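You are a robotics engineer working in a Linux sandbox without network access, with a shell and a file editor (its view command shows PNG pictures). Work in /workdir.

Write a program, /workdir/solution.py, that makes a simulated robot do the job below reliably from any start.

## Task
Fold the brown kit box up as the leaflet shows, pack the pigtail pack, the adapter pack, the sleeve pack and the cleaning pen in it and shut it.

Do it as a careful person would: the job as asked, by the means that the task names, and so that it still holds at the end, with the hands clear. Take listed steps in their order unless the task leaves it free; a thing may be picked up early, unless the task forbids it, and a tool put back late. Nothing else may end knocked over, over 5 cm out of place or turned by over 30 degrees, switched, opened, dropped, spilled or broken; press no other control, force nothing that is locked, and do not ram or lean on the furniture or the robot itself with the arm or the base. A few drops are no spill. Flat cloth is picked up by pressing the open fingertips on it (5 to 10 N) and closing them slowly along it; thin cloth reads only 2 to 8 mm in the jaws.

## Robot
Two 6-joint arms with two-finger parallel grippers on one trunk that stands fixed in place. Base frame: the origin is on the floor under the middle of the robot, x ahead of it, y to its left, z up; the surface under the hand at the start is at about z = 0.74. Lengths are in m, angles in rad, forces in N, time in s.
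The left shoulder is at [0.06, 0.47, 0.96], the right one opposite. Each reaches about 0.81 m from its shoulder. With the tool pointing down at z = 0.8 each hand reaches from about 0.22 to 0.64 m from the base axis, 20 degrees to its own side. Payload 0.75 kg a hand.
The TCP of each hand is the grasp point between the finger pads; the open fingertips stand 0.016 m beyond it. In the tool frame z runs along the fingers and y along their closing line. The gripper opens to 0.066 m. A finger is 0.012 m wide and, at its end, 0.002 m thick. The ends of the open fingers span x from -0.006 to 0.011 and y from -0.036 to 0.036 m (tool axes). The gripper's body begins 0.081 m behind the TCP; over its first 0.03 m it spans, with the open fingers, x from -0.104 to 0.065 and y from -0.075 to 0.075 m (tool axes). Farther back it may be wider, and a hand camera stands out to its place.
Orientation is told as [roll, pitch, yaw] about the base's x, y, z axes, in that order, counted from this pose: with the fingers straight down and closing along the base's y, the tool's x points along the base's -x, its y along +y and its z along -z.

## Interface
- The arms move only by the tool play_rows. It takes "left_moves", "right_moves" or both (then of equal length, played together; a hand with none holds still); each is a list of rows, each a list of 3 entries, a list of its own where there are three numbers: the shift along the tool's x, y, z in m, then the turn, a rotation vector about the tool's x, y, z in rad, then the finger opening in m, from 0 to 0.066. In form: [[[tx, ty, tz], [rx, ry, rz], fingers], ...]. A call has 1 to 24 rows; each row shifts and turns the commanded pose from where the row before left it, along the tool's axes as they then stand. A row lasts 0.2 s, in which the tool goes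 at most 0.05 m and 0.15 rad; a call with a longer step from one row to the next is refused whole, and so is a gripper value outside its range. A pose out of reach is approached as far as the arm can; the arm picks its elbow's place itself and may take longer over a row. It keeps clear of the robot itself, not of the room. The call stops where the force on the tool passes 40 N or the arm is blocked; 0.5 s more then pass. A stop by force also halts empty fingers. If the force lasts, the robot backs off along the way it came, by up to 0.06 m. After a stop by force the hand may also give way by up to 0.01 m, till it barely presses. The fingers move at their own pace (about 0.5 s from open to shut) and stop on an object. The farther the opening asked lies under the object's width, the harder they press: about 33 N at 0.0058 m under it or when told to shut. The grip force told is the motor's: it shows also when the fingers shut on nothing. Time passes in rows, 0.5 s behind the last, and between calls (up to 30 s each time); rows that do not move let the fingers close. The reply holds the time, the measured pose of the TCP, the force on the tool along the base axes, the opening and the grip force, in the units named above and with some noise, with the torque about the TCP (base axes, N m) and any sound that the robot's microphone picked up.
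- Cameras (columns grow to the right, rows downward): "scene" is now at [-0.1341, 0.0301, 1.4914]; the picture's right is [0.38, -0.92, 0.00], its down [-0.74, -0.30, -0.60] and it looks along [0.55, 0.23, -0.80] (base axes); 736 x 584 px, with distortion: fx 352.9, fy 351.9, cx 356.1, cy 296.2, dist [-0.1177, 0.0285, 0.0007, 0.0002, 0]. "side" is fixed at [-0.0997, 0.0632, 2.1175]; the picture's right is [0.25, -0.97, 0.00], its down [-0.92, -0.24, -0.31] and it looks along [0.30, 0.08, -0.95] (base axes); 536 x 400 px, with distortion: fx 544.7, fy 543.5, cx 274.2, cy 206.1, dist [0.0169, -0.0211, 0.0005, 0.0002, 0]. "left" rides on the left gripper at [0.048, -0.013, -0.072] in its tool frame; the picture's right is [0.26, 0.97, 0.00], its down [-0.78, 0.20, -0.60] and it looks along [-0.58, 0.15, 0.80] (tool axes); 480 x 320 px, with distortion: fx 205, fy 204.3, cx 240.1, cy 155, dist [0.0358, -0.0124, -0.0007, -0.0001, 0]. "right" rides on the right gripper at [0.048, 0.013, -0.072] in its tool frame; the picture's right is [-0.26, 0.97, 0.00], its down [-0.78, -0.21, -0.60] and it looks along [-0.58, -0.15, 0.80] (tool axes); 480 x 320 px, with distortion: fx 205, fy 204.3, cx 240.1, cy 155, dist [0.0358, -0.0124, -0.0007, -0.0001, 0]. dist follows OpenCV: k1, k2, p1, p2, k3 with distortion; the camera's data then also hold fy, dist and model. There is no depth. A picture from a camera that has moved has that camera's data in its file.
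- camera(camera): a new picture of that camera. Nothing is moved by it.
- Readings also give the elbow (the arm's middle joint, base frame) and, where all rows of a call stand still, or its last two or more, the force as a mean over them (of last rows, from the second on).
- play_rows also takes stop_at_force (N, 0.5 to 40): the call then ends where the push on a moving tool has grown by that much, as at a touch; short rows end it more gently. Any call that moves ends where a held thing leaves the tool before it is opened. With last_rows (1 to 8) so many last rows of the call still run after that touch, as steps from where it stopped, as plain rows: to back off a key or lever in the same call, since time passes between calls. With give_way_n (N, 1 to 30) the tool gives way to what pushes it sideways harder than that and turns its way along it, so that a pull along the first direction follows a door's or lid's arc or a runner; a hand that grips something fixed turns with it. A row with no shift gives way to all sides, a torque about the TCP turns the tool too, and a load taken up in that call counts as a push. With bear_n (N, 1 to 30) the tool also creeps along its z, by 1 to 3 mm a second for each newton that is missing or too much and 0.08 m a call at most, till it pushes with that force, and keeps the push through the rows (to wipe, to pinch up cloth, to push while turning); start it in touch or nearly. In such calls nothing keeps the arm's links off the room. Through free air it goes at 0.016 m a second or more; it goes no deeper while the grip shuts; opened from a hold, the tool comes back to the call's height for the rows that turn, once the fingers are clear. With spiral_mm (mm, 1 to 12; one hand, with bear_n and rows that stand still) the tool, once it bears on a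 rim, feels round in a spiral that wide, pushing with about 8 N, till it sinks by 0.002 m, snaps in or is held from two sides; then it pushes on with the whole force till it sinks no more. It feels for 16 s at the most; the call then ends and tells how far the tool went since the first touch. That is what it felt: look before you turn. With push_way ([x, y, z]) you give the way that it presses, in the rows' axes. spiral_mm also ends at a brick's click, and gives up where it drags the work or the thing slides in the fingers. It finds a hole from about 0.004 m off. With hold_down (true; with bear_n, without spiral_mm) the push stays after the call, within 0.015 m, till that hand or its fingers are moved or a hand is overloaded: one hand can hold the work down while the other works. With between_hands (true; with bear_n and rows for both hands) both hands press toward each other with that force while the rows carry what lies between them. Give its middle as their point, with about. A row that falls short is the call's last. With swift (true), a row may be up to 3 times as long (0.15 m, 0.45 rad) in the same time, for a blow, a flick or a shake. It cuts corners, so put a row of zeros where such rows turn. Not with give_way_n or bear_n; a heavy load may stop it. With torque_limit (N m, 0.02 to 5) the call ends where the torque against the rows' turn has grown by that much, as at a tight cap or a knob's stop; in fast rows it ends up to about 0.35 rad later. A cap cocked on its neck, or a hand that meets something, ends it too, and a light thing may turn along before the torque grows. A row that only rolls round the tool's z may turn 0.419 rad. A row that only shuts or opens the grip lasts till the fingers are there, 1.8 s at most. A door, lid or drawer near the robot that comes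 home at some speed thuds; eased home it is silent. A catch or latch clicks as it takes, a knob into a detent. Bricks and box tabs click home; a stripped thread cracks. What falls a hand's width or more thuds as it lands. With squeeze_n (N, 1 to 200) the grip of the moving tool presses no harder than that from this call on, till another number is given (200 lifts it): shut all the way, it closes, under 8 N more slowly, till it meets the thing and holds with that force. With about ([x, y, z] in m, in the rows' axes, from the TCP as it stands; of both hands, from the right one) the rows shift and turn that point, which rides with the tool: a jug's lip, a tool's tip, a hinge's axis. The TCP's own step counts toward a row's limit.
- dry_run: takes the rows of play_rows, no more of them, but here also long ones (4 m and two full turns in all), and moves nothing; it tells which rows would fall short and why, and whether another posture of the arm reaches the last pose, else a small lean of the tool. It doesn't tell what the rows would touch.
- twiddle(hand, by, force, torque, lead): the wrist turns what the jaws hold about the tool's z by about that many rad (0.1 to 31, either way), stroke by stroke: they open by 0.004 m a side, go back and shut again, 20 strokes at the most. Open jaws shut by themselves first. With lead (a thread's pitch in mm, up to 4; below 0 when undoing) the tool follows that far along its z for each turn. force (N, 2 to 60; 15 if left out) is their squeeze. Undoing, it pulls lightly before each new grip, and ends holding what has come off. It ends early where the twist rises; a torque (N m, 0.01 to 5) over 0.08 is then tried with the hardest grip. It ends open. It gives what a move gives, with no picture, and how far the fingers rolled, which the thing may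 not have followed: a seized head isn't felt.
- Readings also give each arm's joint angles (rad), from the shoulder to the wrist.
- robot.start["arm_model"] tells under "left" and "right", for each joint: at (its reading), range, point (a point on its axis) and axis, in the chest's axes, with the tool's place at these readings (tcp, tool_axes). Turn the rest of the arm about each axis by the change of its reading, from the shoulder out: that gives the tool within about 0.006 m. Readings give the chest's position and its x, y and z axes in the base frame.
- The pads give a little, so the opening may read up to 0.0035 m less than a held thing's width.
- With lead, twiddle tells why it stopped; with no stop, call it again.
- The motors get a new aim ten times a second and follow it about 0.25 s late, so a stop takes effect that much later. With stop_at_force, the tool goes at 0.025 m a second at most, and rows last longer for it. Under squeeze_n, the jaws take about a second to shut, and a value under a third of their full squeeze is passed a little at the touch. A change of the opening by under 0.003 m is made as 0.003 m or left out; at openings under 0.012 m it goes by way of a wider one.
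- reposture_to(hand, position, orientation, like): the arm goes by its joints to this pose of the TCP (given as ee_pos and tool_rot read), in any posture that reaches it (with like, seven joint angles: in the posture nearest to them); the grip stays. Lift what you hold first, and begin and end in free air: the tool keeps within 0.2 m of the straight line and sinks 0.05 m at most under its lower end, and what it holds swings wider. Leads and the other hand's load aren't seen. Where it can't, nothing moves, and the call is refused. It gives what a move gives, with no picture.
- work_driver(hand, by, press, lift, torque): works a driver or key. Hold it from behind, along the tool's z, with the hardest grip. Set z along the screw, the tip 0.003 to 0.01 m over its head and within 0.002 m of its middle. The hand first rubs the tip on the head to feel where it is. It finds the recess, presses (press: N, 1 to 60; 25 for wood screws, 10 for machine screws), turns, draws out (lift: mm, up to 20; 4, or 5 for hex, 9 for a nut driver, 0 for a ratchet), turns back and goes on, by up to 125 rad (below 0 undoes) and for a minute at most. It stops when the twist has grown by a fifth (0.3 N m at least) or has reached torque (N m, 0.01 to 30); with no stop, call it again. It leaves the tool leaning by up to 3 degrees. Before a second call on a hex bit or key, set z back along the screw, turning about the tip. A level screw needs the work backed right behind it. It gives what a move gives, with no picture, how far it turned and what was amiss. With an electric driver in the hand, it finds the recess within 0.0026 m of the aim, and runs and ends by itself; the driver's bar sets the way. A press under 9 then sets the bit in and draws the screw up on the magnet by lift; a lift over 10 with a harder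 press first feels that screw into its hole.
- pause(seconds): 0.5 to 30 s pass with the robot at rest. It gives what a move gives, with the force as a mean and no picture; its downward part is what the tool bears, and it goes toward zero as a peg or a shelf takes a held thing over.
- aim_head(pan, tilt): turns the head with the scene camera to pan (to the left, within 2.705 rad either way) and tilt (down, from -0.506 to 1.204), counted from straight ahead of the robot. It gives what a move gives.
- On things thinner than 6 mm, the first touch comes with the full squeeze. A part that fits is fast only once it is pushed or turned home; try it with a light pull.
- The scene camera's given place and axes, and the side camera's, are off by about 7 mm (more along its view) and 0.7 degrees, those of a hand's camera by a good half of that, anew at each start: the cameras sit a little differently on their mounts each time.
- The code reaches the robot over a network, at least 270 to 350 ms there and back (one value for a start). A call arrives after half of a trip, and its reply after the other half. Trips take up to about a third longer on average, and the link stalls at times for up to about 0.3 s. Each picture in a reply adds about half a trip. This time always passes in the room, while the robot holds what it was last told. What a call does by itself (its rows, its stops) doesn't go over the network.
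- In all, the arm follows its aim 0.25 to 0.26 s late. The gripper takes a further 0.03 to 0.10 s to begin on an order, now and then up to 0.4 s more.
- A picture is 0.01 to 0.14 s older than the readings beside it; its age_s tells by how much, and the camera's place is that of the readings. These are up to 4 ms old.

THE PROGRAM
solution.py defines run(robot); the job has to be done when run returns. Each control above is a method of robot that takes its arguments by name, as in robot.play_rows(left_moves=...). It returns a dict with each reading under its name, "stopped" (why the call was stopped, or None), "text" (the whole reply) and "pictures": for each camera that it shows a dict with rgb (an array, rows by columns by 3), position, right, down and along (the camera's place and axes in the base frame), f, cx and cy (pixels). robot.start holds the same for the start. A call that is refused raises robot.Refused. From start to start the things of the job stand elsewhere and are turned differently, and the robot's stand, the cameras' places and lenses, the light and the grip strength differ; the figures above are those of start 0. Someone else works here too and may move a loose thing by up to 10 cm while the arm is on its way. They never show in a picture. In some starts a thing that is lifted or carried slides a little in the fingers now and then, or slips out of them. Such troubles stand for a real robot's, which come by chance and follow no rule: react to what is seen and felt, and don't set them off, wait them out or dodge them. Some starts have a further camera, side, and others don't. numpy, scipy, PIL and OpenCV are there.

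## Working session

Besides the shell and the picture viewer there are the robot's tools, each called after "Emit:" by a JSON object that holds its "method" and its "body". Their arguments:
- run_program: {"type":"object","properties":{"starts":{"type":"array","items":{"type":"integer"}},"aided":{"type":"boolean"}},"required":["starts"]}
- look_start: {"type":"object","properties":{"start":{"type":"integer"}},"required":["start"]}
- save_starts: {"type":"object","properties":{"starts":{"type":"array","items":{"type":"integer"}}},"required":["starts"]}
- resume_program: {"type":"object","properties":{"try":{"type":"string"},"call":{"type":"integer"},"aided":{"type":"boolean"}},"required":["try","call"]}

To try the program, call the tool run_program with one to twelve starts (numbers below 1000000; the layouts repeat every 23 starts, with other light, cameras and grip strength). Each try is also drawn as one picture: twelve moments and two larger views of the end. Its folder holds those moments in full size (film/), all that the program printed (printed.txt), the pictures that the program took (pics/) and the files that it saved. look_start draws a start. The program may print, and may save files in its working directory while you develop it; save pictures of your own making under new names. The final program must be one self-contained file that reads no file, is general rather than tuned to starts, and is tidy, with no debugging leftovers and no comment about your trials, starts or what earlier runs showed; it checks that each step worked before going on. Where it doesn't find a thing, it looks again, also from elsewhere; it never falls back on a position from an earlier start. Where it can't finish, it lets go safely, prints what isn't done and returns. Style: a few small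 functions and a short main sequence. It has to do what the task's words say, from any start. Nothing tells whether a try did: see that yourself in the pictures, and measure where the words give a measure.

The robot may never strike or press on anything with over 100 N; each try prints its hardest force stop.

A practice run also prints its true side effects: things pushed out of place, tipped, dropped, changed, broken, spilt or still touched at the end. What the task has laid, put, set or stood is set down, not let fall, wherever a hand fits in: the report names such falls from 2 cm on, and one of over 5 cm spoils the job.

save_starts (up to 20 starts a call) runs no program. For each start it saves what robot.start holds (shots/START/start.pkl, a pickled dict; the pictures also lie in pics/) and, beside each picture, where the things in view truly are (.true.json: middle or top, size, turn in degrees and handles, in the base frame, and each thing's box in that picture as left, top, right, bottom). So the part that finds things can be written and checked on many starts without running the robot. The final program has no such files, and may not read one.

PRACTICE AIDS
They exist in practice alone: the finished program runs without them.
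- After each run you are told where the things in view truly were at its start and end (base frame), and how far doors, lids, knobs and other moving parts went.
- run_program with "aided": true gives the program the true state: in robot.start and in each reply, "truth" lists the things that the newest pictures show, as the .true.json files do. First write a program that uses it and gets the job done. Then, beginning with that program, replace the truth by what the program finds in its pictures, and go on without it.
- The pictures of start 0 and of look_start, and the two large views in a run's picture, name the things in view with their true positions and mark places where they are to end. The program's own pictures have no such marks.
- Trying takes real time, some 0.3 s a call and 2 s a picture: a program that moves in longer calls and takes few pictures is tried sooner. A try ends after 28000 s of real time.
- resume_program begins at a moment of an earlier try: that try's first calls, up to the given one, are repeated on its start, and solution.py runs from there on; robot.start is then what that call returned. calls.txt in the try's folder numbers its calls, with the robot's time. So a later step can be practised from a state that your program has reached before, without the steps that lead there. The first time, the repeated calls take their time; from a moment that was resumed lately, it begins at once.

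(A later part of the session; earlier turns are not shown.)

```bash
cd /workdir; cat src/45_box.py src/58_room.py src/05_debug.py; cat dev/lg.sh dev/sum.sh dev/t29.py
```

```text
# ---------------------------------------------------------------- the box as it is folded

ENDS = {"near": -1, "far": 1}


def both(half):
    return half + [(-x, y) for x, y in half[::-1]]


def flat_panels():
    """Each panel's parent, a point of its hinge, the bearing in which it lies from there and its corners, in mm."""
    panels = {
        "floor": (None, (0, 0), 0, both([(91.5, -91.5), (91.5, 91.5)])),
        "front wall": ("floor", (0, -91.5), -90, both([(91.5, -144.5), (91.5, -91.5)])),
        "wall top": ("front wall", (0, -144.5), -90, both([(87, -151.4), (88, -144.5)])),
        "inner wall": ("wall top", (0, -151.4), -90, both([(87, -201.5), (87, -151.4)])),
        "back wall": ("floor", (0, 91.6), 90, both([(91.5, 91.5), (91.5, 144.5)])),
        "lid": ("back wall", (0, 144.5), 90, both([(87.3, 144.5), (87.3, 318.3)])),
        "flap": ("lid", (0, 318.3), 90, both([(84, 318.3), (72, 362.5)]))}
    ear = np.array([(94.5, 88), (143, 88), (143, 127), (133, 147), (94.5, 147)])
    wing = np.array([(87.3, 150), (98, 154), (108, 162), (118, 175), (130.5, 200), (130.5, 295), (87.3, 308)])
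    for name, s in ENDS.items():
        corners = np.array([(91.5, -88), (144.7, -88), (144.7, 88), (91.5, 88)])
        panels[name + " side"] = ("floor", (91.5 * s, 0), 90 - 90 * s, corners * (s, 1))
        panels[name + " front ear"] = (name + " side", (118 * s, -88.2), -90, ear * (s, -1))
        panels[name + " back ear"] = (name + " side", (118 * s, 88.2), 90, ear * (s, 1))
        panels[name + " wing"] = ("lid", (87.3 * s, 245), 90 - 90 * s, wing * (s, 1))
    return panels


def slab(corners):
    """A panel's corners on both faces, and pairs of points along its rims, each a small step apart."""
    rim = [(a + s * unit(b - a), a + (s + 1) * unit(b - a)) for a, b in zip(np.array(corners), np.roll(corners, -1, 0))
           for s in np.arange(3, np.linalg.norm(b - a) - 2.5, 4)]
    return [np.vstack([np.insert(np.array(points, float), 2, z, axis=-1) for z in (0, 3)]) / 1000 for points in (corners, rim)]


PANELS = flat_panels()
SLABS = {name: slab(panel[3]) for name, panel in PANELS.items()}


def panel_poses(box, folds):
    """Where each panel is, given the folds' angles in degrees."""
    poses = {}
    for name, (parent, point, bearing, _) in PANELS.items():
        poses[name] = poses.get(parent, box) @ hinge(heading(bearing - 90), np.r_[point, 1.5] / 1000, np.radians(folds.get(name, 0)))
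    return poses


def draw_box(view, box, folds):
    """The pixels that the box covers."""
    mask, poses = np.zeros(view.brown.shape, np.uint8), panel_poses(box, folds)
    for name, (corners, _) in SLABS.items():
        cv2.fillConvexPoly(mask, cv2.convexHull((16 * view.project(place(poses[name], corners))).astype(np.int32)), 1, shift=4)
    return mask.astype(np.float32)


def match_outline(view, box, folds, reach):
    """For each panel, the points of it on the box's outline, where they truly show, and the outline's normals there."""
    mask, poses, offsets, matches = draw_box(view, box, folds), panel_poses(box, folds), np.arange(-reach, reach + 0.1, 0.5), {}
    seen = view.brown[mask > view.hidden]
    brown = np.minimum(view.brown, np.median(seen) + 0.03 if len(seen) else 0)  # shaded card looks browner still
    for name, (corners, rim) in SLABS.items():
        pixels, ahead = view.project(place(poses[name], rim)).transpose(1, 0, 2)
        across = unit(ahead - pixels)[:, ::-1] * (1, -1)
        hull = view.project(place(poses[name], corners))
        across *= np.sign(((pixels - hull.mean(0)) * across).sum(1, keepdims=True))
        outermost = ((hull - pixels[:, None]) * across[:, None]).sum(2).max(1) < 0.1
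        free = outermost & (sample(mask, pixels + 2.5 * across, 1) + sample(mask, pixels + 5 * across, 1) == 0)
        line, side = pixels[:, None] + offsets[:, None] * across[:, None], 1.5 * across[:, None]
        step = sample(brown, line - side) - sample(brown, line + side)
        step[sample(view.hidden, line - side, 1) + sample(view.hidden, line + side, 1) > 0] = 0
        clear, offset = peak(step, offsets, 0.06)
        matches[name] = np.c_[rim[:, 0], pixels + offset[:, None] * across, across][free & clear]
    return matches


def fit_box(views, box, folds, loose, reaches=(10, 6, 3, 2)):
    """Fit the box's place and the loose folds to its outline; also tells how many points of the outline fit."""
    def unpack(x):
        return box @ frame(turn(Z * x[2]), (x[0], x[1], 0)), {**folds, **{n: folds.get(n, 0) + a for n, a in zip(loose, x[3:])}}

    def residuals(x):
        poses = panel_poses(*unpack(x))
        return np.concatenate([misses(view, np.linalg.solve(poses[name], view.pose), found)
                               for view, match in zip(views, matches) for name, found in match.items() if len(found)] + [x / spread])

    spread, limit = np.r_[0.02, 0.02, 0.1, [10] * len(loose)], np.r_[1, 1, 1, [16] * len(loose)]
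    x = np.zeros(len(spread))
    for reach in reaches:
        matches = [match_outline(view, *unpack(x), reach) for view in views]
        fit = least_squares(residuals, x, bounds=(-limit, limit), x_scale=spread, loss="soft_l1" if reach > 5 else "cauchy", f_scale=max(reach / 6, 0.5))
        x = fit.x
    return *unpack(x), int((np.abs(fit.fun[:-len(x)]) < 1).sum())


def table_grid(cell):
    """Points on the table, x down the rows and y along the columns."""
    x, y = np.meshgrid(np.arange(-0.1, 0.8, cell), np.arange(-0.6, 0.8, cell), indexing="ij")
    return np.stack([x, y, np.full_like(x, TABLE)], -1)


def card_map(view):
    """From 0.5 where a pixel is as brown as card to -0.5 where it is like the table, and 0 where it is hidden."""
    pixels = view.project(table_grid(0.01))
    table = np.median(sample(view.brown, pixels)[sample(view.hidden, pixels, 1) == 0])
    return (np.clip((view.brown - table) / 0.12, 0, 1) - 0.5) * (1 - view.hidden)


def search_box(view, box, folds, turns):
    """Search the whole table for a brown patch of the shape that the box has near a pose, turned by one of some angles."""
    cell, size, eye = 0.004, 105, view.pose[:3, 3]
    grid = table_grid(cell)
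    brown, found = sample(card_map(view), view.project(grid)).astype(np.float32), []
    for angle in np.radians(turns):
        turned, shape = box @ frame(turn(Z * angle)), np.zeros((2 * size + 1,) * 2, np.float32)
        for name, pose in panel_poses(turned, folds).items():
            corners = place(pose, SLABS[name][0]) - eye
            cells = (eye + corners * (TABLE - eye[2]) / corners[:, 2:] - box[:3, 3]) / cell + size
            cv2.fillConvexPoly(shape, cv2.convexHull(cells[:, 1::-1].round().astype(np.int32)), 1)
        score = cv2.filter2D(brown, -1, 2 * shape - cv2.dilate(shape, np.ones((9, 9))), borderType=cv2.BORDER_CONSTANT)
        found.append((score.max(), frame(turned[:3, :3], grid[np.unravel_index(score.argmax(), score.shape)])))
    return max(found, key=lambda guess: guess[0])[1]


def locate(rig, *guesses, turns=range(-24, 25, 3)):
    """Look where the box is and, from guesses at them, how some folds stand. Tells how far it is from where it was thought to be."""
    view, before, fits = rig.look(), rig.box, []
    for guess in guesses or [{}]:
        folds = {**rig.folds, **guess}
        fits += [fit_box([view], start, folds, list(guess)) for start in (before, search_box(view, before, folds, turns))]
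    brown = card_map(view)
    box, folds, count = max(fits, key=lambda fit: fit[2] + (brown * draw_box(view, *fit[:2])).sum() / 2)
    debug("located", box[:2, 3].round(3), np.degrees(yaw_of(box)).round(1), {n: round(folds[n]) for g in guesses for n in g}, [(fit[2], int((brown * draw_box(view, *fit[:2])).sum() / 2)) for fit in fits[::2]], truth_box(rig))
    require(count >= 40, "the box is not in sight")
    rig.box, rig.folds = box, folds
    return np.linalg.norm(box[:3, 3] - before[:3, 3])


# ---------------------------------------------------------------- room to work in

def off_leaflet(rig, points):
    """How far points are in front of the leaflet or beside it."""
    behind, aside, up = np.moveaxis(place(np.linalg.inv(rig.leaflet), points), -1, 0)
    return np.maximum(0.577 * up - behind, np.abs(aside) - 0.21)


def off_edge(rig, points):
    """How far points are inside the table's edges."""
    return (rig.edges[:, 3] - points @ rig.edges[:, :3].T).min(-1)


def give(arm, poses, push):
    """How far an arm's soft first joint yields to a push along the fingers' closing line."""
    radius = (poses[..., :3, 3] - arm.points[0]) * (1, 1, 0)
    return push * np.abs(np.cross(radius, poses[..., :3, 1]) @ Z) * np.linalg.norm(radius, axis=-1) / STIFFNESS[0]


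def room(rig, arm, poses, grip=OPEN, push=0):
    """For tool poses, how far the arm is from the end of its reach and of its give, and the hand from the platform, the leaflet and the table's edge."""
    points = hand_points(poses, grip)
    sunk = 0 if grip else 0.06  # shut fingers are there to press, and for that the command lies lower
    platform = (points[..., ::2] - PLATFORM - (0.005, sunk)).max(-1)
    wrist = poses[..., :3, 3] - 0.2 * poses[..., :3, 2] - arm.points[1]
    reach = 0.594 + np.minimum(wrist[..., 2], 0) / 3 - np.linalg.norm(wrist, axis=-1)
    return np.min([reach, 0.065 - give(arm, poses, push), platform.min(-1), off_leaflet(rig, points).min(-1) - 0.005, off_edge(rig, points[..., 0, :]) + 0.01], 0)


def reaching(rig, arm, points, *wanted):
    """A wanted attitude, or else the most upright one, in which the shut fingertips reach some points from above; or None."""
    for rotation in (*wanted, *(tool(spin, lean, spin) for lean in (0, 15, -15, 25, -30, 35, 45) for spin in (0, 25, -25, 50, -50))):
        poses = np.array([tip_at(point + up * Z, rotation) for point in points for up in (0, 0.08)])
        if room(rig, arm, poses, 0).min() > 0 and all(arm.posture(pose) is not None for pose in poses):
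            return rotation
    return None


def off_item(name, pose, points):
    """How far points are from an item, seen from above."""
    length, width, _ = ITEMS[name]
    local = np.abs(place(np.linalg.inv(on_table(*pose)), points)[..., :2])
    return (local - (length / 2000 + 0.02 * (name == "cleaning pen"), width / 2000)).max(-1)


def off_items(rig, points, but=None):
    return np.min([np.ones(points.shape[:-1])] + [off_item(name, pose, points) for name, pose in rig.items.items() if name != but], 0)


class Site(NamedTuple):
    """Near where the box is to lie, and what has to be reached there: each an arm, its pose on the box, its opening and maybe its push."""
    x: float
    y: float
    hands: list

    def room(self, rig, boxes):
        return np.min([room(rig, arm, boxes @ pose, *rest) for arm, pose, *rest in self.hands], 0)


def station(rig, site, turning=False):
    """The pose for the box nearest to a site in which its floor is on the table, it is clear of the leaflet and the hands have room."""
    shifts = np.array(list(product(np.arange(-0.08, 0.101, 0.005), np.arange(-0.22, 0.061, 0.01), [0])))
    card = np.vstack([place(pose, SLABS[name][0][:len(PANELS[name][3])]) for name, pose in panel_poses(np.eye(4), rig.folds).items()])
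    best = (np.inf, None)
    for yaw in np.radians(np.arange(-20, 31, 5)) if turning else [yaw_of(rig.box)]:
        poses = np.tile(on_table(site.x, site.y, yaw), (len(shifts), 1, 1))
        poses[:, :3, 3] += shifts
        points = card @ poses[0, :3, :3].T + poses[:, None, :3, 3]
        clear = np.minimum(off_leaflet(rig, points).min(1), off_edge(rig, points[:, :4]).min(1) + 0.015)
        margin = site.room(rig, poses)
        cost = np.linalg.norm(shifts, axis=1) + 0.15 * (abs(yaw) + abs(yaw - yaw_of(rig.box)) / 2)
        cost += 12 * np.maximum(0.003 - clear, 0) + 6 * np.maximum(0.008 - margin, 0)
        best = min(best, (cost.min(), poses[cost.argmin()], margin[cost.argmin()]), key=lambda found: found[0])
    debug("station", site.x, site.y, best[1][:2, 3], np.degrees(yaw_of(best[1])).round(), round(best[2], 3))
    return best[1]


def off_site(rig, site):
    return np.linalg.norm((station(rig, site) - rig.box)[:3, 3])
import pickle, os, time
import numpy as np
np.set_printoptions(suppress=True, linewidth=220, precision=4)
AIDED = [False]; TRUTH = {}
def debug(*a):
    with open('log.txt', 'a') as f: print(*a, file=f)
def plain(o):
    if isinstance(o, (list, tuple)): return [plain(i) for i in o]
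    if isinstance(o, dict): return {k: plain(v) for k, v in o.items()}
    if type(o).__name__ == 'View': return dict(view=1, rgb=o.rgb, pose=o.pose, arm=o.arm.name if o.arm else None, q=o.q, f=o.focus[0], fy=o.focus[1], cx=o.centre[0], cy=o.centre[1], dist=o.dist)
    if type(o).__name__ == 'Arm': return dict(o.__dict__)
    return o
def keep(name, o): pickle.dump(plain(o), open(name + '.pkl', 'wb'))
SHORT = {'left side':'Ls','right side':'Rs','left front ear':'LFe','right front ear':'RFe','left back ear':'LBe','right back ear':'RBe','front wall':'FW','wall top':'WT','inner wall':'IW','back wall':'BW','lid':'Lid','left lid wing':'Lw','right lid wing':'Rw','lid flap':'Fl'}
LAST = {}
def truth_line(truth):
    """the box and the folds that changed since they were last told"""
    out = []
    for t in truth or []:
        n = t['name'].replace('brown kit box', '').strip()
        if n == '': out.insert(0, '[%.3f %.3f %d%s]' % (*t['centre'][:2], t['yaw'], ' tilt %d' % t['tilt'] if t['tilt'] else ''))
        elif n in SHORT and abs(t['now'] - LAST.get(n, 0)) > 2.5: out.append('%s=%.0f' % (SHORT[n], t['now'])); LAST[n] = t['now']
    return ' '.join(out)
def truth_box(rig): return truth_line(rig.seen.get('truth'))
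def tips(arm, base): return [(place(np.linalg.inv(base) @ arm.pose, (0, s * arm.width / 2, TIP)) * 1000).round().astype(int) for s in ((-1, 1) if arm.width > .003 else (0,))]
def snap(rig, tag, arm, base=None, cams=('scene',)):
    T = {}
    if rig.robot.start.get('truth'):
        for c in cams + (arm.name,):
            r = rig.robot.camera(camera=c); rig.heard += r['text']
            if 'heard' in r['text']: debug('   camera', r['text'][-60:])
            for t in r.get('truth') or []: T[t['name']] = t
    base = rig.box if base is None else base
    debug('%4.0f' % rig.reply['time_s'], tag, truth_line(list(T.values())), *tips(arm, base), 'F', (base[:3, :3].T @ arm.force).round().astype(int), 'w%.1f' % (arm.width * 1000), (rig.reply['stopped'] or '')[:80], *[l for l in rig.reply['text'].split('\n') if 'sound' in l or 'heard' in l or 'reach' in l])
def things(rig):
    inv = np.linalg.inv(rig.box)
    debug([(t['name'][:3], (1000 * place(inv, t['centre'])).round().tolist(), t['yaw'], t['tilt']) for t in rig.robot.camera(camera='scene').get('truth') or [] if 'box' not in t['name']])
def save_rig(rig, name='rig'):
    pickle.dump(dict(arms=[dict(a.__dict__) for a in rig.arms], rest={k: v for k, v in rig.__dict__.items() if k not in ('robot', 'arms', 'left', 'right', 'seen', 'site', 'holder')}), open(name + '.pkl', 'wb'))
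    debug('saved', name, 'at time', getattr(rig, 'reply', {}).get('time_s'))
def load_rig(robot, blob):
    import base64, zlib
    d = min((pickle.loads(zlib.decompress(base64.b64decode(b))) for b in blob.split(',')), key=lambda d: sum(np.abs(np.array(robot.start[a['name'] + '_joint angles'])[JOINTS] - a['q']).sum() for a in d['arms']))
    rig = Rig.__new__(Rig); rig.robot = robot; rig.site = rig.holder = None; rig.__dict__.update(d['rest']); rig.folds = {'back wall': 0, 'lid': 0, **rig.folds}
    rig.arms = [Arm.__new__(Arm) for _ in range(2)]
    for a, s in zip(rig.arms, d['arms']): a.lead = np.zeros(6); a.bias = np.zeros(6); a.__dict__.update(s)
    rig.left, rig.right = rig.arms
    return rig
def log(rig, rows, options):
    if rig.reply['stopped'] or 'reach' in rig.reply['text']: debug('   STOP', rig.reply['time_s'], rig.reply['stopped'], *[l for l in rig.reply['text'].split('\n') if 'reach' in l])
    with open('moves.pkl', 'ab') as f:
        pickle.dump(dict(box=rig.box, t=rig.reply['time_s'], stopped=rig.reply['stopped'], text=rig.reply['text'], options=options, n={k: len(v) for k, v in rows.items()}, arms={a.name: dict(q=a.q, bias=a.bias, aim=a.aim, slack=a.slack, push=a.push, command=a.command, force=a.force, pose=a.pose, bend=a.bend, grip=a.grip, width=a.width) for a in rig.arms}, rest=dict(box=rig.box, folds=rig.folds, items=rig.items, packed=rig.packed)), f)
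def log_look(rig, reply, view):
    rig.seen = reply
    with open('looks.pkl', 'ab') as f:
        pickle.dump(dict(t=getattr(rig, 'reply', {}).get('time_s'), key=int(view.rgb.sum()), box=rig.box, folds=dict(rig.folds), truth=reply.get('truth'), arm=view.arm.name if view.arm else None, pose=view.pose, leaflet=rig.leaflet), f)
#!/bin/bash
# lg.sh RUN STEP [NEXTSTEP] : a tidy part of a run's log
awk -v a="===== $2" -v b="===== ${3:-zzz}" 'index($0,a){p=1} index($0,b){p=0} p' /workdir/runs/$1*/log.txt | grep -v '^ *~\|^  File\|^    \(raise\|work\|hop\|if\|return\|rig\)\|^<run\|^$\|^saved\|^ *\^' | sed 's/\[([0-9]*, -\?[0-9]*)\(, ([0-9]*, -\?[0-9]*)\)*\]//; s/ (the readings are from.*//; s/out of reach, approached as far as the arm can/short/' | cut -c1-${W:-150} | awk '!/^station/ || $0!=last {print} {last=$0}'
#!/bin/bash
for p in "$@"; do for f in /workdir/runs/${p}*/log.txt; do printf "%s" $(echo $f | sed 's/.*runs.//; s/_start/:/; s/.log.txt//'); awk '/=====/{if($2!~/survey|clear|place/)printf " %s:", substr($2,1,6)} /lifted gf/{printf "%s", ($4>0.6?"+":"-")} /FAILED/{printf "F"} /STOP/{printf "S"} /out of step/{printf "O"}' $f; echo; done; done
"""slides: the way, the lag after the first move and at the end, in radial and tangential parts"""
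import sys,re
from pv import *
for p in sys.argv[1:]:
  for d in sorted(glob.glob('/workdir/runs/%s*'%p)):
    r=pickle.load(open(d+'/far_side.pkl','rb')); arms={}
    for s in r['arms']:
        a=C.Arm.__new__(C.Arm); a.__dict__.update(s); arms[a.name]=a
    M=recs(d+'/moves.pkl')
    for k in range(2,len(M)-1):
      for n,A in arms.items():
        a,b,c=(M[k+i]['arms'][n] for i in (-1,0,1))
        if M[k+1]['n'].get(n+'_moves') in (4,5,6,7,8) and 1.5<np.linalg.norm(b['push'][:2])<5.2 and b['push'][2]<-8 and c['push'][2]<-8 and not c['push'][:2].any() and not M[k]['stopped']:
            tip=lambda q:C.fingertips(A.chain(q+A.offset)[0]); rad=C.unit((tip(b['q'])-A.points[0])*(1,1,0)); B=np.array([rad,np.cross(C.Z,rad)])*1000
            e=lambda s:(B@(tip(s['aim'])-tip(s['q']))).round().astype(int)
            if n=='right' and len(M[k]['n'])==1: print(d[-3:],'%4d'%M[k]['t'],n[0],'way',(B@(tip(b['aim'])-tip(a['aim']))).round().astype(int),'before',e(a),'lag',e(b),'end',e(c),'Fz %d %d %d'%(a['force'][2],b['force'][2],c['force'][2]),'S' if M[k+1]['stopped'] else '')
```

```bash
cd /workdir; cat src/70_pack.py; cat src/55_items.py
```

```text
# ---------------------------------------------------------------- packing

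SLOTS = {"pigtail pack": (-36, -30), "adapter pack": (-38, 51), "sleeve pack": (44, -32), "cleaning pen": (8, 28)}


def sight_items(rig, names, arm=None):
    """How well each of some items fits beside the box in a new picture, and its pose."""
    view = rig.look(arm)
    return Plan(view, clutter(rig, view)).find(names)


def loose(rig):
    return [name for name in ITEMS if name not in rig.packed]


def find_items(rig):
    """Look for the loose items with the head, and from several places with a hand for those that the head doesn't see."""
    for arm in rig.arms:
        aside(rig, arm)
    found = sight_items(rig, loose(rig))
    hidden = [name for name, (score, _) in found.items() if score < 0.3]
    for x, y, spin in ((0.27, -0.15, 180), (0.27, -0.28, 150), (0.27, 0, -170), (0.4, -0.15, 180), (0.4, -0.3, 150)):
        if any(found[name][0] < 0.45 for name in hidden):
            rig.go(rig.right, frame(tool(spin, 15, spin + 180), (x, y, 0.96)), wait=1)
            closer = sight_items(rig, loose(rig), rig.right)
            found.update({name: closer[name] for name in hidden if closer[name][0] > found[name][0]})
    rig.items = {name: pose for name, (score, pose) in found.items() if score > 0.15}
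    debug('items', {n[:3]: p.round(3) for n, p in rig.items.items()})


def off_walls(rig, pose):
    """How far the edges of fingers that reach into the tray are from its front wall and its back ears."""
    tip, *edges = place(np.linalg.solve(rig.box, pose), [(0, 0, TIP), (-0.023, 0, -0.033), (0.023, 0, -0.033)])
    return 0.078 - max(abs(y) for _, y, _ in edges) if np.abs(tip).max() < 0.09 else 1


def plan_carry(rig, name, targets):
    """The best way to take an item to one of some poses: the arm, the opening, the grasp on the item and the pose at the end."""
    item, ways = on_table(*rig.items[name]), []
    for arm, target, spin, lean, tilt, along, gap in product(rig.arms, targets, (0, 180), (20, -20, 0, 27, -27), (0, 9, -9), (0, 0.015, -0.015), (0.02, 0.01)):
        grip = min(ITEMS[name][1] / 1000 + gap, OPEN)
        grasp = tip_at((along, 0, 0.006), tool(spin, lean))
        tilted = hinge(X, Z * 0.006, np.radians(tilt)) @ grasp
        fingers = place(item, [(along + x, s * (grip / 2 + 0.01), 0) for s in (-1, 1) for x in (-0.008, 0.008)])
        margin = min(room(rig, arm, np.array([item @ tilted, target @ grasp]), grip).min(), off_items(rig, fingers, name).min() + 0.006,
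                     off_walls(rig, target @ grasp))
        if margin > 0:
            cost = abs(between(item, target)[2]) / 1000 - min(margin, 0.01) + abs(tilt) / 3000 + abs(along) / 5 + abs(lean) / 30000 - gap / 5 + 0.002 * (arm is rig.left)
            ways.append((cost, arm, grip, tilted, target @ grasp))
    for _, arm, grip, grasp, end in sorted(ways, key=lambda way: way[0]):
        if all(map(arm.at_ease, (raised(backed(item @ grasp, 0.075), 110), item @ grasp, raised(end, 85), end))):
            return arm, grip, grasp, end
    return None


def holds(arm, name):
    return -0.006 < arm.width - ITEMS[name][1] / 1000 < 0.004


def pick(rig, name, targets):
    """Grip an item after a close look; gives the arm and the pose in which it sets the item on a target, or None."""
    for _ in range(3):
        way, before = plan_carry(rig, name, targets), rig.items[name]
        if way is None:
            return None
        arm, grip, grasp, end = way
        aside(rig, other(rig, arm))
        hop(rig, arm, backed(on_table(*before) @ grasp, 0.075), grip, 110)
        score, rig.items[name] = sight_items(rig, loose(rig), arm)[name]
        if score < 0.15:
            return None
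        moved = between(on_table(*before), on_table(*rig.items[name]))
        rig.items[name][2] = before[2] + (moved[2] + np.pi / 2) % np.pi - np.pi / 2
        if np.linalg.norm(moved[3:]) < 0.015 and abs(rig.items[name][2] - before[2]) < 0.25:
            start = on_table(*rig.items[name]) @ grasp
            if rig.move({arm: [backed(start, 0.03), start]}, 0.015, wait=1):
                snap(rig, 'at item', arm, on_table(*rig.items[name]))
                set_grip(rig, arm, 0, 12)
                snap(rig, 'gripped', arm, on_table(*rig.items[name]))
                if holds(arm, name):
                    return arm, end
            return release(rig, arm, grip)


def carry(rig, name, targets):
    """Pick an item up and set it down at one of some poses, or back if the box is moved meanwhile. Tells whether it is in the tray."""
    picked = pick(rig, name, targets)
    if picked is None:
        return False
    (arm, end), start = picked, picked[0].goal
    over = rig.move({arm: [raised(start, 85), raised(end, 85)]}, 0.025)
    if holds(arm, name):
        way = [raised(end, 25), end] if over and locate(rig) < 0.012 else [raised(start, 85), raised(start, 25), start]
        rig.move({arm: way}, 0.012, wait=1)
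    snap(rig, 'put', arm)
    inside = np.abs(between(rig.box, arm.pose)[3:5]).max() < 0.085
    release(rig, arm, ITEMS[name][1] / 1000 + 0.008)
    return inside


def slots(rig, name):
    return [rig.box @ frame(turn(Z * yaw), np.r_[SLOTS[name], 3] / 1000) for yaw in (np.pi / 2, -np.pi / 2)]


def draw_nearer(rig, name):
    """Press on an item that no grasp reaches and draw it a little toward where the hands reach well."""
    top = np.r_[rig.items[name][:2], TABLE + ITEMS[name][2] / 1000 + 0.002]
    ends = [top + 0.05 * heading(bearing) for bearing in range(0, 360, 15)]
    end = min(ends, key=lambda end: np.linalg.norm(end[:2] - (0.38, -0.13)) - min(off_items(rig, end, name), 0.04) / 2)
    arm = rig.right if reaching(rig, rig.right, (top, end)) is not None else rig.left
    rotation = reaching(rig, arm, (top, end))
    if rotation is None:
        raise Failed(f"the {name} is out of reach")
    aside(rig, other(rig, arm))
    hop(rig, arm, tip_at(top + 0.015 * Z, rotation), 0)
    press(rig, arm, tip_at(top, rotation), 7)
    lead = 7 * (0.4 * unit(end - top) - Z)
    rig.move({arm: [Mark(tip_at(top, rotation), lead), Mark(tip_at(end, rotation), lead)]}, 0.008, wait=1)
    snap(rig, 'drawn', arm)
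    aside(rig, arm)


def move_item(rig, name, targets):
    """Bring an item to one of some poses, or else nearer. Tells whether it is in the tray."""
    if plan_carry(rig, name, targets) is None:
        return draw_nearer(rig, name)
    return carry(rig, name, targets)


def outline(name, poses):
    """Points round an item that lies at each x, y and yaw."""
    half = np.add(ITEMS[name][:2], (40 * (name == "cleaning pen"), 0)) / 2000
    rim = np.array([(x * half[0], y * half[1], 0) for x, y in product((-1, 0, 1), repeat=2)])
    return np.array([place(on_table(*pose), rim) for pose in np.reshape(poses, (-1, 3))])


def off_strip(box, points, half, end):
    """How far points are from a strip along the box that ends at some y."""
    x, y, _ = np.moveaxis(place(np.linalg.inv(box), points), -1, 0)
    return np.maximum(np.abs(x) - half, end - y)


def off_work(stations, points):
    """How far points are from the blank where it is folded, and from the hands that work on its front at the last of those places."""
    strips = [(box, half, end) for box in stations for half, end in ((0.165, -0.17), (0.105, -0.22))]
    strips += [(stations[-1], 0.105, -0.26), (stations[-1] @ frame(position=-0.015 * X), 0.035, -0.3)]
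    return np.min([off_strip(box, points, half, end) for box, half, end in strips], 0)


def free_spots(rig, name, stations, least):
    """Some poses on the table for an item that are out of the way by at least some margin."""
    poses = np.array(list(product(np.arange(0.26, 0.63, 0.015), np.arange(-0.3, 0.25, 0.015), np.arange(4) * np.pi / 4)))
    points = outline(name, poses)
    margin = np.min([off_work(stations, points) - 0.005, off_work([rig.box], points) + 0.045, off_items(rig, points, name) - 0.02,
                     off_leaflet(rig, points) - 0.03, off_edge(rig, points) - 0.015], 0).min(1)
    margin = np.minimum(margin, 0.62 - np.min([np.linalg.norm(poses[:, :2] - arm.points[1, :2], axis=1) for arm in rig.arms], 0))
    cost = np.linalg.norm(poses[:, :2] - (0.38, -0.13), axis=1) / 20 - np.minimum(margin, 0.012)
    debug('   spots', name, [(poses[k].round(3), margin[k].round(3)) for k in np.argsort(cost)[:2]])
    return [on_table(*poses[k]) @ frame(turn(Z * half)) for k in np.argsort(cost)[:4] if margin[k] > least for half in (0, np.pi)]


def clear_table(rig):
    """Move the items that lie where the blank is to be folded."""
    stations = [station(rig, site, True) for site in (side_site(rig, "far"), side_site(rig, "near"), front_site(rig))]
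    find_items(rig)
    for _ in range(8):
        blocking = sorted((off_work(stations, outline(name, pose)).min(), name) for name, pose in rig.items.items())
        moves = [(name, spots) for gap, name in blocking if gap < 0 and (spots := free_spots(rig, name, stations, max(gap, -0.012)))]
        debug('blocking', [(round(g, 3), n) for g, n in blocking if g < 0], [(n, s[0][:2, 3]) for n, s in moves])
        if not moves:
            break
        move_item(rig, *moves[0])
        find_items(rig)
    aside(rig, rig.right)


def pack_one(rig):
    """Slide the tray to where the right hand reaches into it, and put the nearest item in."""
    site = Site(0.34, 0.07, [(rig.right, spot(np.eye(4), (0, 51, 9), tool(90, 20, 90)), OPEN)])
    locate(rig)
    if off_site(rig, site) > 0.02:
        aside(rig, rig.right)
        bring(rig, site, rear_hold(rig, site))
        rig.items = {}
    if not rig.items:
        find_items(rig)
    require(rig.items, "not found: " + ", ".join(loose(rig)))
    name = max(rig.items, key=lambda name: rig.items[name][1])
    if move_item(rig, name, slots(rig, name)):
        rig.packed.add(name)
        del rig.items[name]
    else:
        rig.items = {}


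def pack(rig):
    """Put the items in, and look that none is left on the table."""
    rig.items = {}
    for _ in range(14):
        if loose(rig):
            pack_one(rig)
    aside(rig, rig.right)
    things(rig)
    if not loose(rig):
        rig.packed -= {name for name, (score, _) in sight_items(rig, ITEMS).items() if score > 0.3}
    require(not loose(rig), "not packed: " + ", ".join(loose(rig)))


# ---------------------------------------------------------------- the leaflet

# The middles of its drawings in mm, to the right of the board's middle and up from its foot.
DRAWINGS = np.array([(-152, 219), (-53, 226), (47, 225), (149, 224), (-151, 144), (-51, 136), (45, 135), (145, 136),
                     (-153, 51), (-27, 50), (124, 43)])


def on_board(points):
    """Points of the slanting board in the frame of its foot, whose x runs backward."""
    return np.asarray(points) @ np.array([(0, -1, 0), (0.5, 0, 0.866)]) / 1000


def find_leaflet(view):
    """The pose of the leaflet's foot, from the pattern of its drawings."""
    pattern = on_board(DRAWINGS[:, None] + [(0, 0), (-50, 0), (50, 0), (0, 43), (0, -41)])
    brown = cv2.GaussianBlur(view.brown, (0, 0), 1.5)
    best, score = np.array([0.5, 0.3, 0]), 0
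    for shift, turning, count in ((0.015, 0.06, 22), (0.004, 0.015, 5)):
        steps = np.arange(-count, count + 1)
        spots, yaws = best[:2] + shift * np.stack(np.meshgrid(steps, steps), -1).reshape(-1, 2), best[2] + turning * steps
        for yaw in yaws:
            pixels = view.project(place(on_table(0, 0, yaw), pattern) + np.insert(spots, 2, 0, 1)[:, None, None])
            found = sample(brown, pixels)
            rise = np.clip((found[..., :1] - found[..., 1:]) / 0.1, -1, 1)
            scores = ((rise.min(2) + rise.mean(2)) * (sample(view.hidden, pixels[:, :, 0], 1) == 0)).sum(1) / 2
            if scores.max() > score:
                best, score = np.r_[spots[scores.argmax()], yaw], scores.max()
    debug("leaflet", best.round(3), round(score, 1))
    if score < 4:
        raise Failed("the leaflet is not in sight")
    return on_table(*best)


def clutter(rig, view):
    """The pixels that the box and the leaflet cover."""
    mask = draw_box(view, rig.box, rig.folds)
    corners = [(x, y, z) for y in (-0.21, 0.21) for x, z in ((0, 0), (0.15, 0), (0.15, 0.26))]
    cv2.fillConvexPoly(mask, cv2.convexHull(np.clip(view.project(place(rig.leaflet, corners)), -9999, 9999).astype(np.int32)), 1)
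    return cv2.dilate(mask, np.ones((5, 5)))


def find_edges(rig, view):
    """The table's edges to the right of the box: for each long, straight step in brightness, its outward normal and its offset."""
    light, covered = np.log(view.colour.sum(2) + 30), clutter(rig, view) + view.hidden
    middle, offsets, edges = np.array([0.42, -0.05, TABLE]), np.arange(0.03, 0.45, 0.004), []
    for bearing in np.arange(-160, -19, 1.5):
        out = heading(bearing)
        lines = middle + offsets[:, None, None] * out + np.arange(-0.25, 0.25, 0.01)[:, None] * heading(bearing + 90)
        inner, outer = view.project(lines - 0.005 * out), view.project(lines + 0.005 * out)
        seen = sample(covered, inner, 1) + sample(covered, outer, 1) == 0
        steps = np.abs((np.tanh((sample(light, inner) - sample(light, outer)) / 0.06) * seen).sum(1))
        edges += [np.r_[out, middle @ out + offset] for offset in offsets[steps > np.maximum(0.7 * seen.sum(1), 16)]]
    return np.array(edges + [np.r_[-Y, 1]])


# ---------------------------------------------------------------- the things to pack

# Length, width and height in mm; of the pen, its blue body.
ITEMS = {"cleaning pen": (62, 18, 18), "adapter pack": (60, 42, 22), "pigtail pack": (75, 48, 20), "sleeve pack": (70, 34, 18)}
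CELL = 0.002


class Plan:
    """A picture redrawn as from above at the height of the packs' tops, its colours counted from the table's."""

    def __init__(self, view, masked):
        self.grid, self.eye = table_grid(CELL) + 0.02 * Z, view.pose[:3, 3]
        pixels = view.project(self.grid)
        colour = np.dstack([sample(view.colour[..., k], pixels) for k in range(3)])
        seen = sample(masked, pixels, 1) == 0
        bare = colour[seen & (colour.min(2) > 45) & (np.linalg.norm(self.grid[..., :2] - (0.4, -0.1), axis=2) < 0.25)]
        table = np.median(bare, 0) if len(bare) else np.full(3, 128.0)
        grey = np.ptp(np.log((colour + 12) / (table + 12)), axis=2) < 0.2
        robot = (grey & (colour.sum(2) < 0.55 * table.sum()) | (colour.max(2) < 25)).astype(np.uint8)
        seen &= cv2.dilate(cv2.morphologyEx(robot, cv2.MORPH_OPEN, np.ones((9, 9))), np.ones((3, 3))) == 0
        table = cv2.medianBlur(np.where((seen & grey)[..., None], colour, table).astype(np.uint8), 61)
        self.shade = np.log((colour + 12) / (table + 12.0)).transpose(2, 0, 1)
        red, green, blue = self.shade
        tints = (blue - np.maximum(red + 0.1, green), green - np.maximum(red, blue),
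                 np.minimum(green - blue - 1.2 * (red - green), 3 * (red - green) + 0.1), np.minimum(self.shade.min(0), 0.2 - np.ptp(self.shade, axis=0)))
        self.tint = {name: np.clip(tint / 0.1 - 0.5, 0, 1) * seen for name, tint in zip(ITEMS, tints)}
        self.thing = np.max([*self.tint.values(), np.clip(self.shade.max(0) / 0.1 - 0.5, 0, 1) * seen], 0)
        self.bare, self.seen = (np.abs(self.shade).max(0) < 0.12) * seen, seen * 1.0

    def at(self, image, points):
        return sample(image, (points - self.grid[0, 0, :2])[..., ::-1] / CELL)

    def block(self, name, poses):
        """For an item at each x, y and yaw: points round its top, the same round its outline, and the normals there."""
        length, width, height = np.divide(ITEMS[name], 1000)
        rim, out = along_outline(np.array([(-1, -1), (1, -1), (1, 1), (-1, 1)]) * (length / 2, width / 2), 0.007)
        axes = np.stack([np.cos(poses[:, 2:]), np.sin(poses[:, 2:])], -1)
        rim, out = (v[:, :1] * axes + v[:, 1:2] * axes[..., ::-1] * (-1, 1) for v in (rim, out))
        top, sink = poses[:, None, :2] + rim, (self.eye[:2] - poses[:, None, :2]) * height / (self.eye[2] - TABLE)
        return top, top + sink * ((sink * out).sum(2, keepdims=True) > 0), out

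    def contrast(self, points, out):
        inner, outer = points - 0.0025 * out, points + 0.0025 * out
        step = np.max([np.abs(self.at(shade, inner) - self.at(shade, outer)) for shade in self.shade], 0)
        return np.where(self.at(self.seen, inner) * self.at(self.seen, outer) > 0.9, np.tanh(step / 0.3), 0.3).mean(1)

    def fit(self, name, point):
        """How well the item fits near a point, and its x, y and yaw there."""
        best = np.r_[point, 0]
        for shift, turning, count in ((0.004, np.pi / 15, 5), (0.0015, 0.06, 2), (0.0006, 0.02, 2)):
            shifts, turns = shift * np.arange(-count, count + 1), turning * np.arange(-1.5 * count, 1.5 * count + 1)
            poses = best + np.stack(np.meshgrid(shifts, shifts, turns), -1).reshape(-1, 3)
            top, outline, out = self.block(name, poses)
            filled = self.at(self.thing + (1 - self.seen) / 2, np.hstack([top - 0.003 * out, top - 0.009 * out])).mean(1)
            around = self.at(self.bare + (1 - self.seen) / 2 - self.thing, outline + 0.008 * out).mean(1)
            scores = (self.contrast(top, out) + self.contrast(outline, out)) * (0.5 + filled) * (2 + around) / 9
            k = scores.argmax()
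            best = poses[k]
        hue = self.at(self.tint[name], np.vstack([top[k] - 0.003 * out[k], top[k] - 0.009 * out[k], outline[k] - 0.003 * out[k]])).mean()
        return scores[k] * np.tanh(hue / (0.3 if name == "sleeve pack" else 0.06)), best

    def find(self, names):
        """For each of the named items, how well it fits at best, and its x, y and yaw there."""
        found, free = {}, np.linalg.norm(self.grid[..., :2] - (0.42, -0.1), axis=2) < 0.36
        for name in names:
            lure = self.thing * np.tanh(cv2.GaussianBlur(self.tint[name], (0, 0), 10) / 0.03)
            heat = (cv2.GaussianBlur(lure, (0, 0), 7) - cv2.GaussianBlur(lure, (0, 0), 20)) * free
            peaks = np.argwhere((heat == cv2.dilate(heat, np.ones((15, 15)))) & (heat > 0.04))
            fits = sorted((self.fit(name, self.grid[x, y, :2]) for x, y in sorted(peaks, key=lambda cell: -heat[tuple(cell)])[:6]), key=lambda fit: -fit[0])
            fits = [fit for fit in fits if all(score < 0.3 or np.linalg.norm(fit[1][:2] - pose[:2]) > 0.025 for score, pose in found.values())]
            debug('  ', name[:3], [(round(float(f[0]), 2), f[1].round(3)) for f in fits[:2]])
            found[name] = score, pose = fits[0] if fits else (0, np.zeros(3))
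            if score > 0.3:
                free &= np.linalg.norm(self.grid[..., :2] - pose[:2], axis=2) > 0.035
        return found
```

```bash
cd /workdir; W=220 dev/lg.sh 122_start211 pack | tail -60; cat src/75_close.py; cat dev/at.py
```

```text
located [0.324 0.039] 18.6 {}  
1163 put  [-60 -30  12] [-13 -30  12] F [-1  6 12] w46.8 
located [0.324 0.038] 18.7 {}  
station 0.34 0.07 [0.32 0.04] 19.0 0.035
   cle []
   ada [(0.73, array([ 0.553,  0.111, -0.753]))]
   sle [(0.1, array([ 0.635,  0.205, -1.192])), (0.02, array([ 0.505,  0.161, -0.793]))]
1182 at item  [ 0 31  2] [  0 -30  12] F [-9 -1  3] w61.8 
1186 gripped  [ 2 21  4] [  2 -21  11] F [-9 -2  4] w43.2 
   STOP 1190.5 stopped in row 12 (left hand): the held thing left the tool; the commanded pose is now the measured one
1190 put  [160 -14 104] [143  -6 104] F [ 1 -1  0] w19.5 stopped in row 12 (left hand): the held thing left the tool; the commanded pose 
located [0.325 0.038] 18.8 {}  
station 0.34 0.07 [0.32 0.04] 19.0 0.035
   cle [(0.65, array([ 0.546, -0.249,  0.753]))]
   ada [(0.75, array([ 0.494,  0.083, -1.361]))]
   sle [(0.57, array([ 0.569, -0.153, -1.092])), (0.34, array([ 0.503, -0.292,  0.773]))]
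items {'cle': array([ 0.546, -0.249,  0.753]), 'ada': array([ 0.494,  0.083, -1.361]), 'sle': array([ 0.569, -0.153, -1.092])}
   cle []
   ada [(0.64, array([0.489, 0.085, 1.631]))]
   sle [(0.15, array([ 0.412,  0.276, -0.613])), (0.14, array([ 0.63 ,  0.134, -1.381]))]
1211 at item  [ 0 34  9] [  0 -27   9] F [-6 -6  2] w61.5 
1215 gripped  [ 3 26 10] [  3 -15   9] F [1 3 4] w40.8 
located [0.324 0.038] 18.6 {}  
1226 put  [-55  50  12] [-15  50  11] F [-1  1  6] w40.8 
located [0.324 0.038] 18.7 {}  
station 0.34 0.07 [0.32 0.04] 19.0 0.035
   cle [(0.46, array([ 0.546, -0.251,  0.753]))]
   sle [(0.69, array([ 0.568, -0.158, -1.092])), (0.14, array([ 0.707, -0.097,  0.464]))]
1243 at item  [  6 -26   3] [ 6 28 12] F [  0 -12   3] w54.3 
1247 gripped  [  6 -14   4] [ 6 20 10] F [ 0 -5  2] w33.9 
located [0.324 0.038] 18.7 {}  
1255 put  [ 29 -35   7] [ 62 -35   7] F [-9 -7  6] w33.0 
located [0.324 0.038] 18.7 {}  
station 0.34 0.07 [0.32 0.04] 19.0 0.035
   cle [(0.86, array([ 0.543, -0.257,  0.773]))]
1270 at item  [  1 -20   7] [ 1 18  7] F [-6  3  4] w37.8 
1275 gripped  [  3 -10   7] [3 8 7] F [-6  2  2] w17.4 
located [0.324 0.038] 18.7 {}  
1283 put  [18 26 10] [ 1 26 10] F [-7 -6  8] w17.4 
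[]
   cle []
   ada []
   pig [(0.32, array([ 0.235, -0.255, -0.733])), (0.26, array([ 0.429, -0.426, -1.132]))]
   sle [(0.21, array([ 0.477, -0.293, -0.773]))]
FAILED pack the items not packed: pigtail pack 
located [0.325 0.038] 18.8 {}  
station 0.34 0.07 [0.32 0.04] 19.0 0.035
   pig [(0.32, array([ 0.238, -0.254, -0.833])), (0.26, array([ 0.459, -0.441, -0.673]))]
items {'pig': array([ 0.238, -0.254, -0.833])}
FAILED pack the items the pigtail pack is out of reach 
located [0.325 0.038] 18.8 {}  
station 0.34 0.07 [0.32 0.04] 19.0 0.035
   pig [(0.32, array([ 0.237, -0.257, -0.793])), (0.25, array([ 0.452, -0.447, -1.132]))]
items {'pig': array([ 0.237, -0.257, -0.793])}
FAILED pack the items the pigtail pack is out of reach 
located [0.325 0.038] 18.8 {}  
station 0.34 0.07 [0.32 0.04] 19.0 0.035
   pig [(0.31, array([ 0.235, -0.256, -0.713])), (0.26, array([ 0.457, -0.438, -0.862]))]
items {'pig': array([ 0.235, -0.256, -0.713])}
FAILED pack the items the pigtail pack is out of reach 


# ---------------------------------------------------------------- the lid

WALL_TOP = Hold("right", (0, -89, 57), tool(0, 35, 90), 15)
BEHIND = spot(np.eye(4), (-30, 385, 16), tool(0, 52, -90))


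def on_lid(x, y=208):
    return Hold("right", (x, y, 6), tool(70, 35, 80))


def hold_lid(rig, site, holder):
    """Bring the tray to a site, from afar with both hands, and hold the lid down there."""
    locate(rig)
    way = between(rig.box, station(rig, site, True))
    if np.linalg.norm(way[3:]) > 0.05 or abs(way[2]) > np.radians(6):
        aside(rig, rig.right)
        bring(rig, site, rear_hold(rig, site), WALL_TOP)
        aside(rig, rig.left)
    bring(rig, site, holder)


def fold_flap(rig):
    """Crease the flap only so far that it stays springy: it is what keeps the lid shut."""
    hold_lid(rig, Site(0.36, -0.11, [on_lid(0, 200).on(rig), (rig.left, BEHIND, 0)]), on_lid(0, 200))
    fold(rig, rig.left, "flap", 44.2, -90, 115, leans=(25, 45))


def fold_wing(rig, end):
    """Fold a wing flat onto the lid, so that it springs back no further than upright."""
    s = ENDS[end]
    holder = on_lid(-35 * s)
    hold_lid(rig, Site(0.374 - 0.014 * s, -0.11, [at_edge(rig.left, end + " wing", 43, 90 * s, 10 * s), holder.on(rig)]), holder)
    fold(rig, rig.left, end + " wing", 43.2, 90 * s, 178, (10 * s, 22 * s), 12)


def on_panel(name, point, back, lid, flap=0):
    """Where a point of the flat blank is when the back wall, the lid and the flap stand at some angles."""
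    return 1000 * place(panel_poses(np.eye(4), {"back wall": back, "lid": lid, "flap": flap})[name], np.divide(point, 1000))


def on_wing(back):
    """The tool's pose on the box for holding the near wing when the back wall stands at an angle."""
    rotation = turn(X * np.radians(back)) @ turn(Y * np.radians(10)) @ tool(-90, np.interp(back, (0, 40), (-15, 20)) - back, 90)
    return spot(np.eye(4), on_panel("lid", (-83.5, 245, 22), back, 0), rotation)


def lift_lid(rig):
    """Take the lid by its near wing and raise it with the back wall, so that it stays ajar of the table."""
    left, site = rig.left, Site(0.375, -0.11, [(rig.left, on_wing(0), 0.04), (rig.left, on_wing(66), 0.04), (rig.left, BEHIND, 0), WALL_TOP.on(rig)])
    bring(rig, site, WALL_TOP, rear_hold(rig, site))
    hop(rig, left, rig.box @ on_wing(0), 0.04, 100)
    set_grip(rig, left, 0, 8)
    snap(rig, 'pinched', left)
    require(left.width > 0.001, "the wing is not between the fingers")
    work(rig, left, [rig.box @ on_wing(back) for back in (5, 10, 20, 30, 40, 50, 60, 66, 50, 40, 30, 20)], 12, wait=1)
    set_grip(rig, left, 30)
    rig.go(left, backed(left.goal, 0.06))
    hop(rig, left, rig.box @ BEHIND, 0, 140)
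    locate(rig, {"back wall": 15})
    snap(rig, 'behind', left)
    require(rig.folds["back wall"] > 7, "the lid does not stay raised")


def lid_angle(rig):
    """Look how far the lid has come over: 0 when it lies flat, 180 when it is shut."""
    guesses = ((90, 90, 90), (85, 70, 60), (85, 52, 45), (65, 45, 60), (42, 32, 60), (15, 0, 60))
    locate(rig, *(dict(zip(("back wall", "lid", "flap"), guess)) for guess in guesses))
    return rig.folds["back wall"] + rig.folds["lid"]


def swing_lid(rig):
    """Get under the lid and push it over the tray, which the other hand holds down till the flap comes near."""
    left, right = rig.arms
    low = tool(0, 44, 90)

    def behind_lid(t, force=1.5, gap=2):
        back = min(0.88 * t, 90)
        point = on_panel("lid", (-35, 289.5, -gap - 24 * np.tan(np.radians(max(0, 60 - t)))), back, t - back)
        rotation = tool(0, np.interp(t, (30, 70, 130, 160), (52, 60, 58, 50)), -90)
        return pushing(spot(rig.box, point, rotation), rig.box, force * np.array([0, -sin(t), cos(t)]))

    if not right.push.any():
        lid_angle(rig)
        hop(rig, left, rig.box @ BEHIND, 0, 140)
        hop(rig, right, spot(rig.box, (0, -160, 90), low), 0)
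    let_go(rig, right)
    if rig.folds["back wall"] + rig.folds["lid"] < 135:
        work(rig, right, [spot(rig.box, (0, -89, 68), low)], 8)
        press(rig, right, spot(rig.box, (0, -89, 58), low), 9)
    work(rig, left, [spot(rig.box, (-30, 305, 16), tool(0, 52, -90))] + [behind_lid(t) for t in (25, 35, 45, *range(60, 141, 10), 147)], 12, wait=1)
    snap(rig, '147', left)
    if right.push.any():
        let_go(rig, right)
        work(rig, right, [spot(rig.box, (0, -110, 76), low), spot(rig.box, (0, -160, 90), low)], 8)
    work(rig, left, [behind_lid(153), behind_lid(158)], 10, wait=1)
    rig.folds["back wall"] = 90
    require(locate(rig, {"lid": 67, "flap": 60}) < 0.02, "the lid has not come over the tray")
    snap(rig, '158', left)
    rig.go(right, spot(rig.box, (25, -160, 150), tool(0, 25, 90)), frame(position=(0, -0.01, 0.03)) @ straddle(rig, 68, 55).pose, grip=straddle(rig, 68, 55).grip)
    work(rig, right, [straddle(rig, 69, 55)], 6, wait=1)
    snap(rig, 'on flap', right)
    work(rig, left, [behind_lid(158, 0), behind_lid(158, 0, 25)], 8)


def straddle(rig, lid, flap, down=30):
    """The mark with one finger on the lid and the other on its flap."""
    on_top, in_front = on_panel("lid", (25, 292, -1), 90, lid), on_panel("flap", (25, 318.3 + down, -1), 90, lid, flap)
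    _, ahead, up = on_top - in_front
    return Mark(spot(rig.box, (on_top + in_front) / 2, tool(0, np.degrees(np.arctan2(up, ahead)), 90)), grip=np.hypot(ahead, up) / 1000)


def insert_flap(rig):
    """Bend the flap in and lower it behind the front wall; if it lands on the wall, the hand is held up and bends it further."""
    right = rig.right
    for bend in (118, 130, 130):
        for stage in ((70, 72), (71, 95), (72, bend), (76, bend - 3), (80, bend - 12, 22)):
            work(rig, right, [straddle(rig, *stage)], 4, wait=1)
        held_up = 1000 * (right.pose - right.goal)[2, 3] + right.force[2]
        snap(rig, 'in %.1f' % held_up, right)
        if held_up < 10:
            return
    raise Failed("the flap does not go in")


def tuck(rig):
    """Put the flap in and press the lid home, with the other hand behind the back wall."""
    left, right = rig.arms
    rear = tool(90, 35, -90)

    def on_top(lid, lean, grip, force=2):
        return pushing(spot(rig.box, on_panel("lid", (25, 292, -1), 90, lid), tool(0, lean, 90), grip / 2), rig.box, (0, 0, -force), grip / 1000)

    rig.go(left, frame(position=0.09 * rig.box[:3, 1]) @ left.goal, spot(rig.box, (20, 125, 110), rear), spot(rig.box, (20, 118, 45), rear), grip=0.06)
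    work(rig, left, [spot(rig.box, (20, 102, 42), rear)], 6, wait=1)
    snap(rig, 'backed', left)
    insert_flap(rig)
    for mark in (on_top(81, 25, 42), on_top(84, 10, 42), on_top(87, 0, 40), on_top(90, 0, 36), on_top(90, 0, 36, 8)):
        work(rig, right, [mark], 4, wait=1)
    snap(rig, 'home', right)
    work(rig, right, [right.goal, raised(right.goal, 70)], 5)
    aside(rig, right)
    work(rig, left, [spot(rig.box, (20, 125, 45), rear)], 10)
    aside(rig, left)


def shut(rig):
    swing_lid(rig)
    tuck(rig)
    snap(rig, 'shut', rig.left)
    require(lid_angle(rig) > 171, "the lid does not stay shut")
"""at.py RUN ncols time:cam ... : saved pictures by time; scene pictures are cropped about the box"""
from pv import *
from u import grid
ims=[]; runs={}
run=sys.argv[1]
for a in sys.argv[3:]:
    if ':' not in a: run=a; continue
    r=runs.setdefault(run,None) or Run(run); runs[run]=r
    t,cam=a.split(':'); cam=dict(s='scene',l='left',r='right',w='scene')[cam]
    v,b,f=r.at(float(t),cam); im=v.rgb[...,::-1].copy()
    if a[-1]=='s':
        c=v.project(C.place(b,(0,-.05,.04))); h=int(.21*v.focus[0]); x,y=np.maximum(c.astype(int)-(h,h*2//3),0)
        im=cv2.resize(im[y:y+h*4//3,x:x+2*h],(480,320),interpolation=cv2.INTER_CUBIC)
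    im=np.clip(255*(im/255)**.7,0,255).astype(np.uint8); cv2.putText(im,a,(4,14),0,.5,(0,255,255)); ims.append(im)
cv2.imwrite('a.png',grid(ims,int(sys.argv[2])))
```

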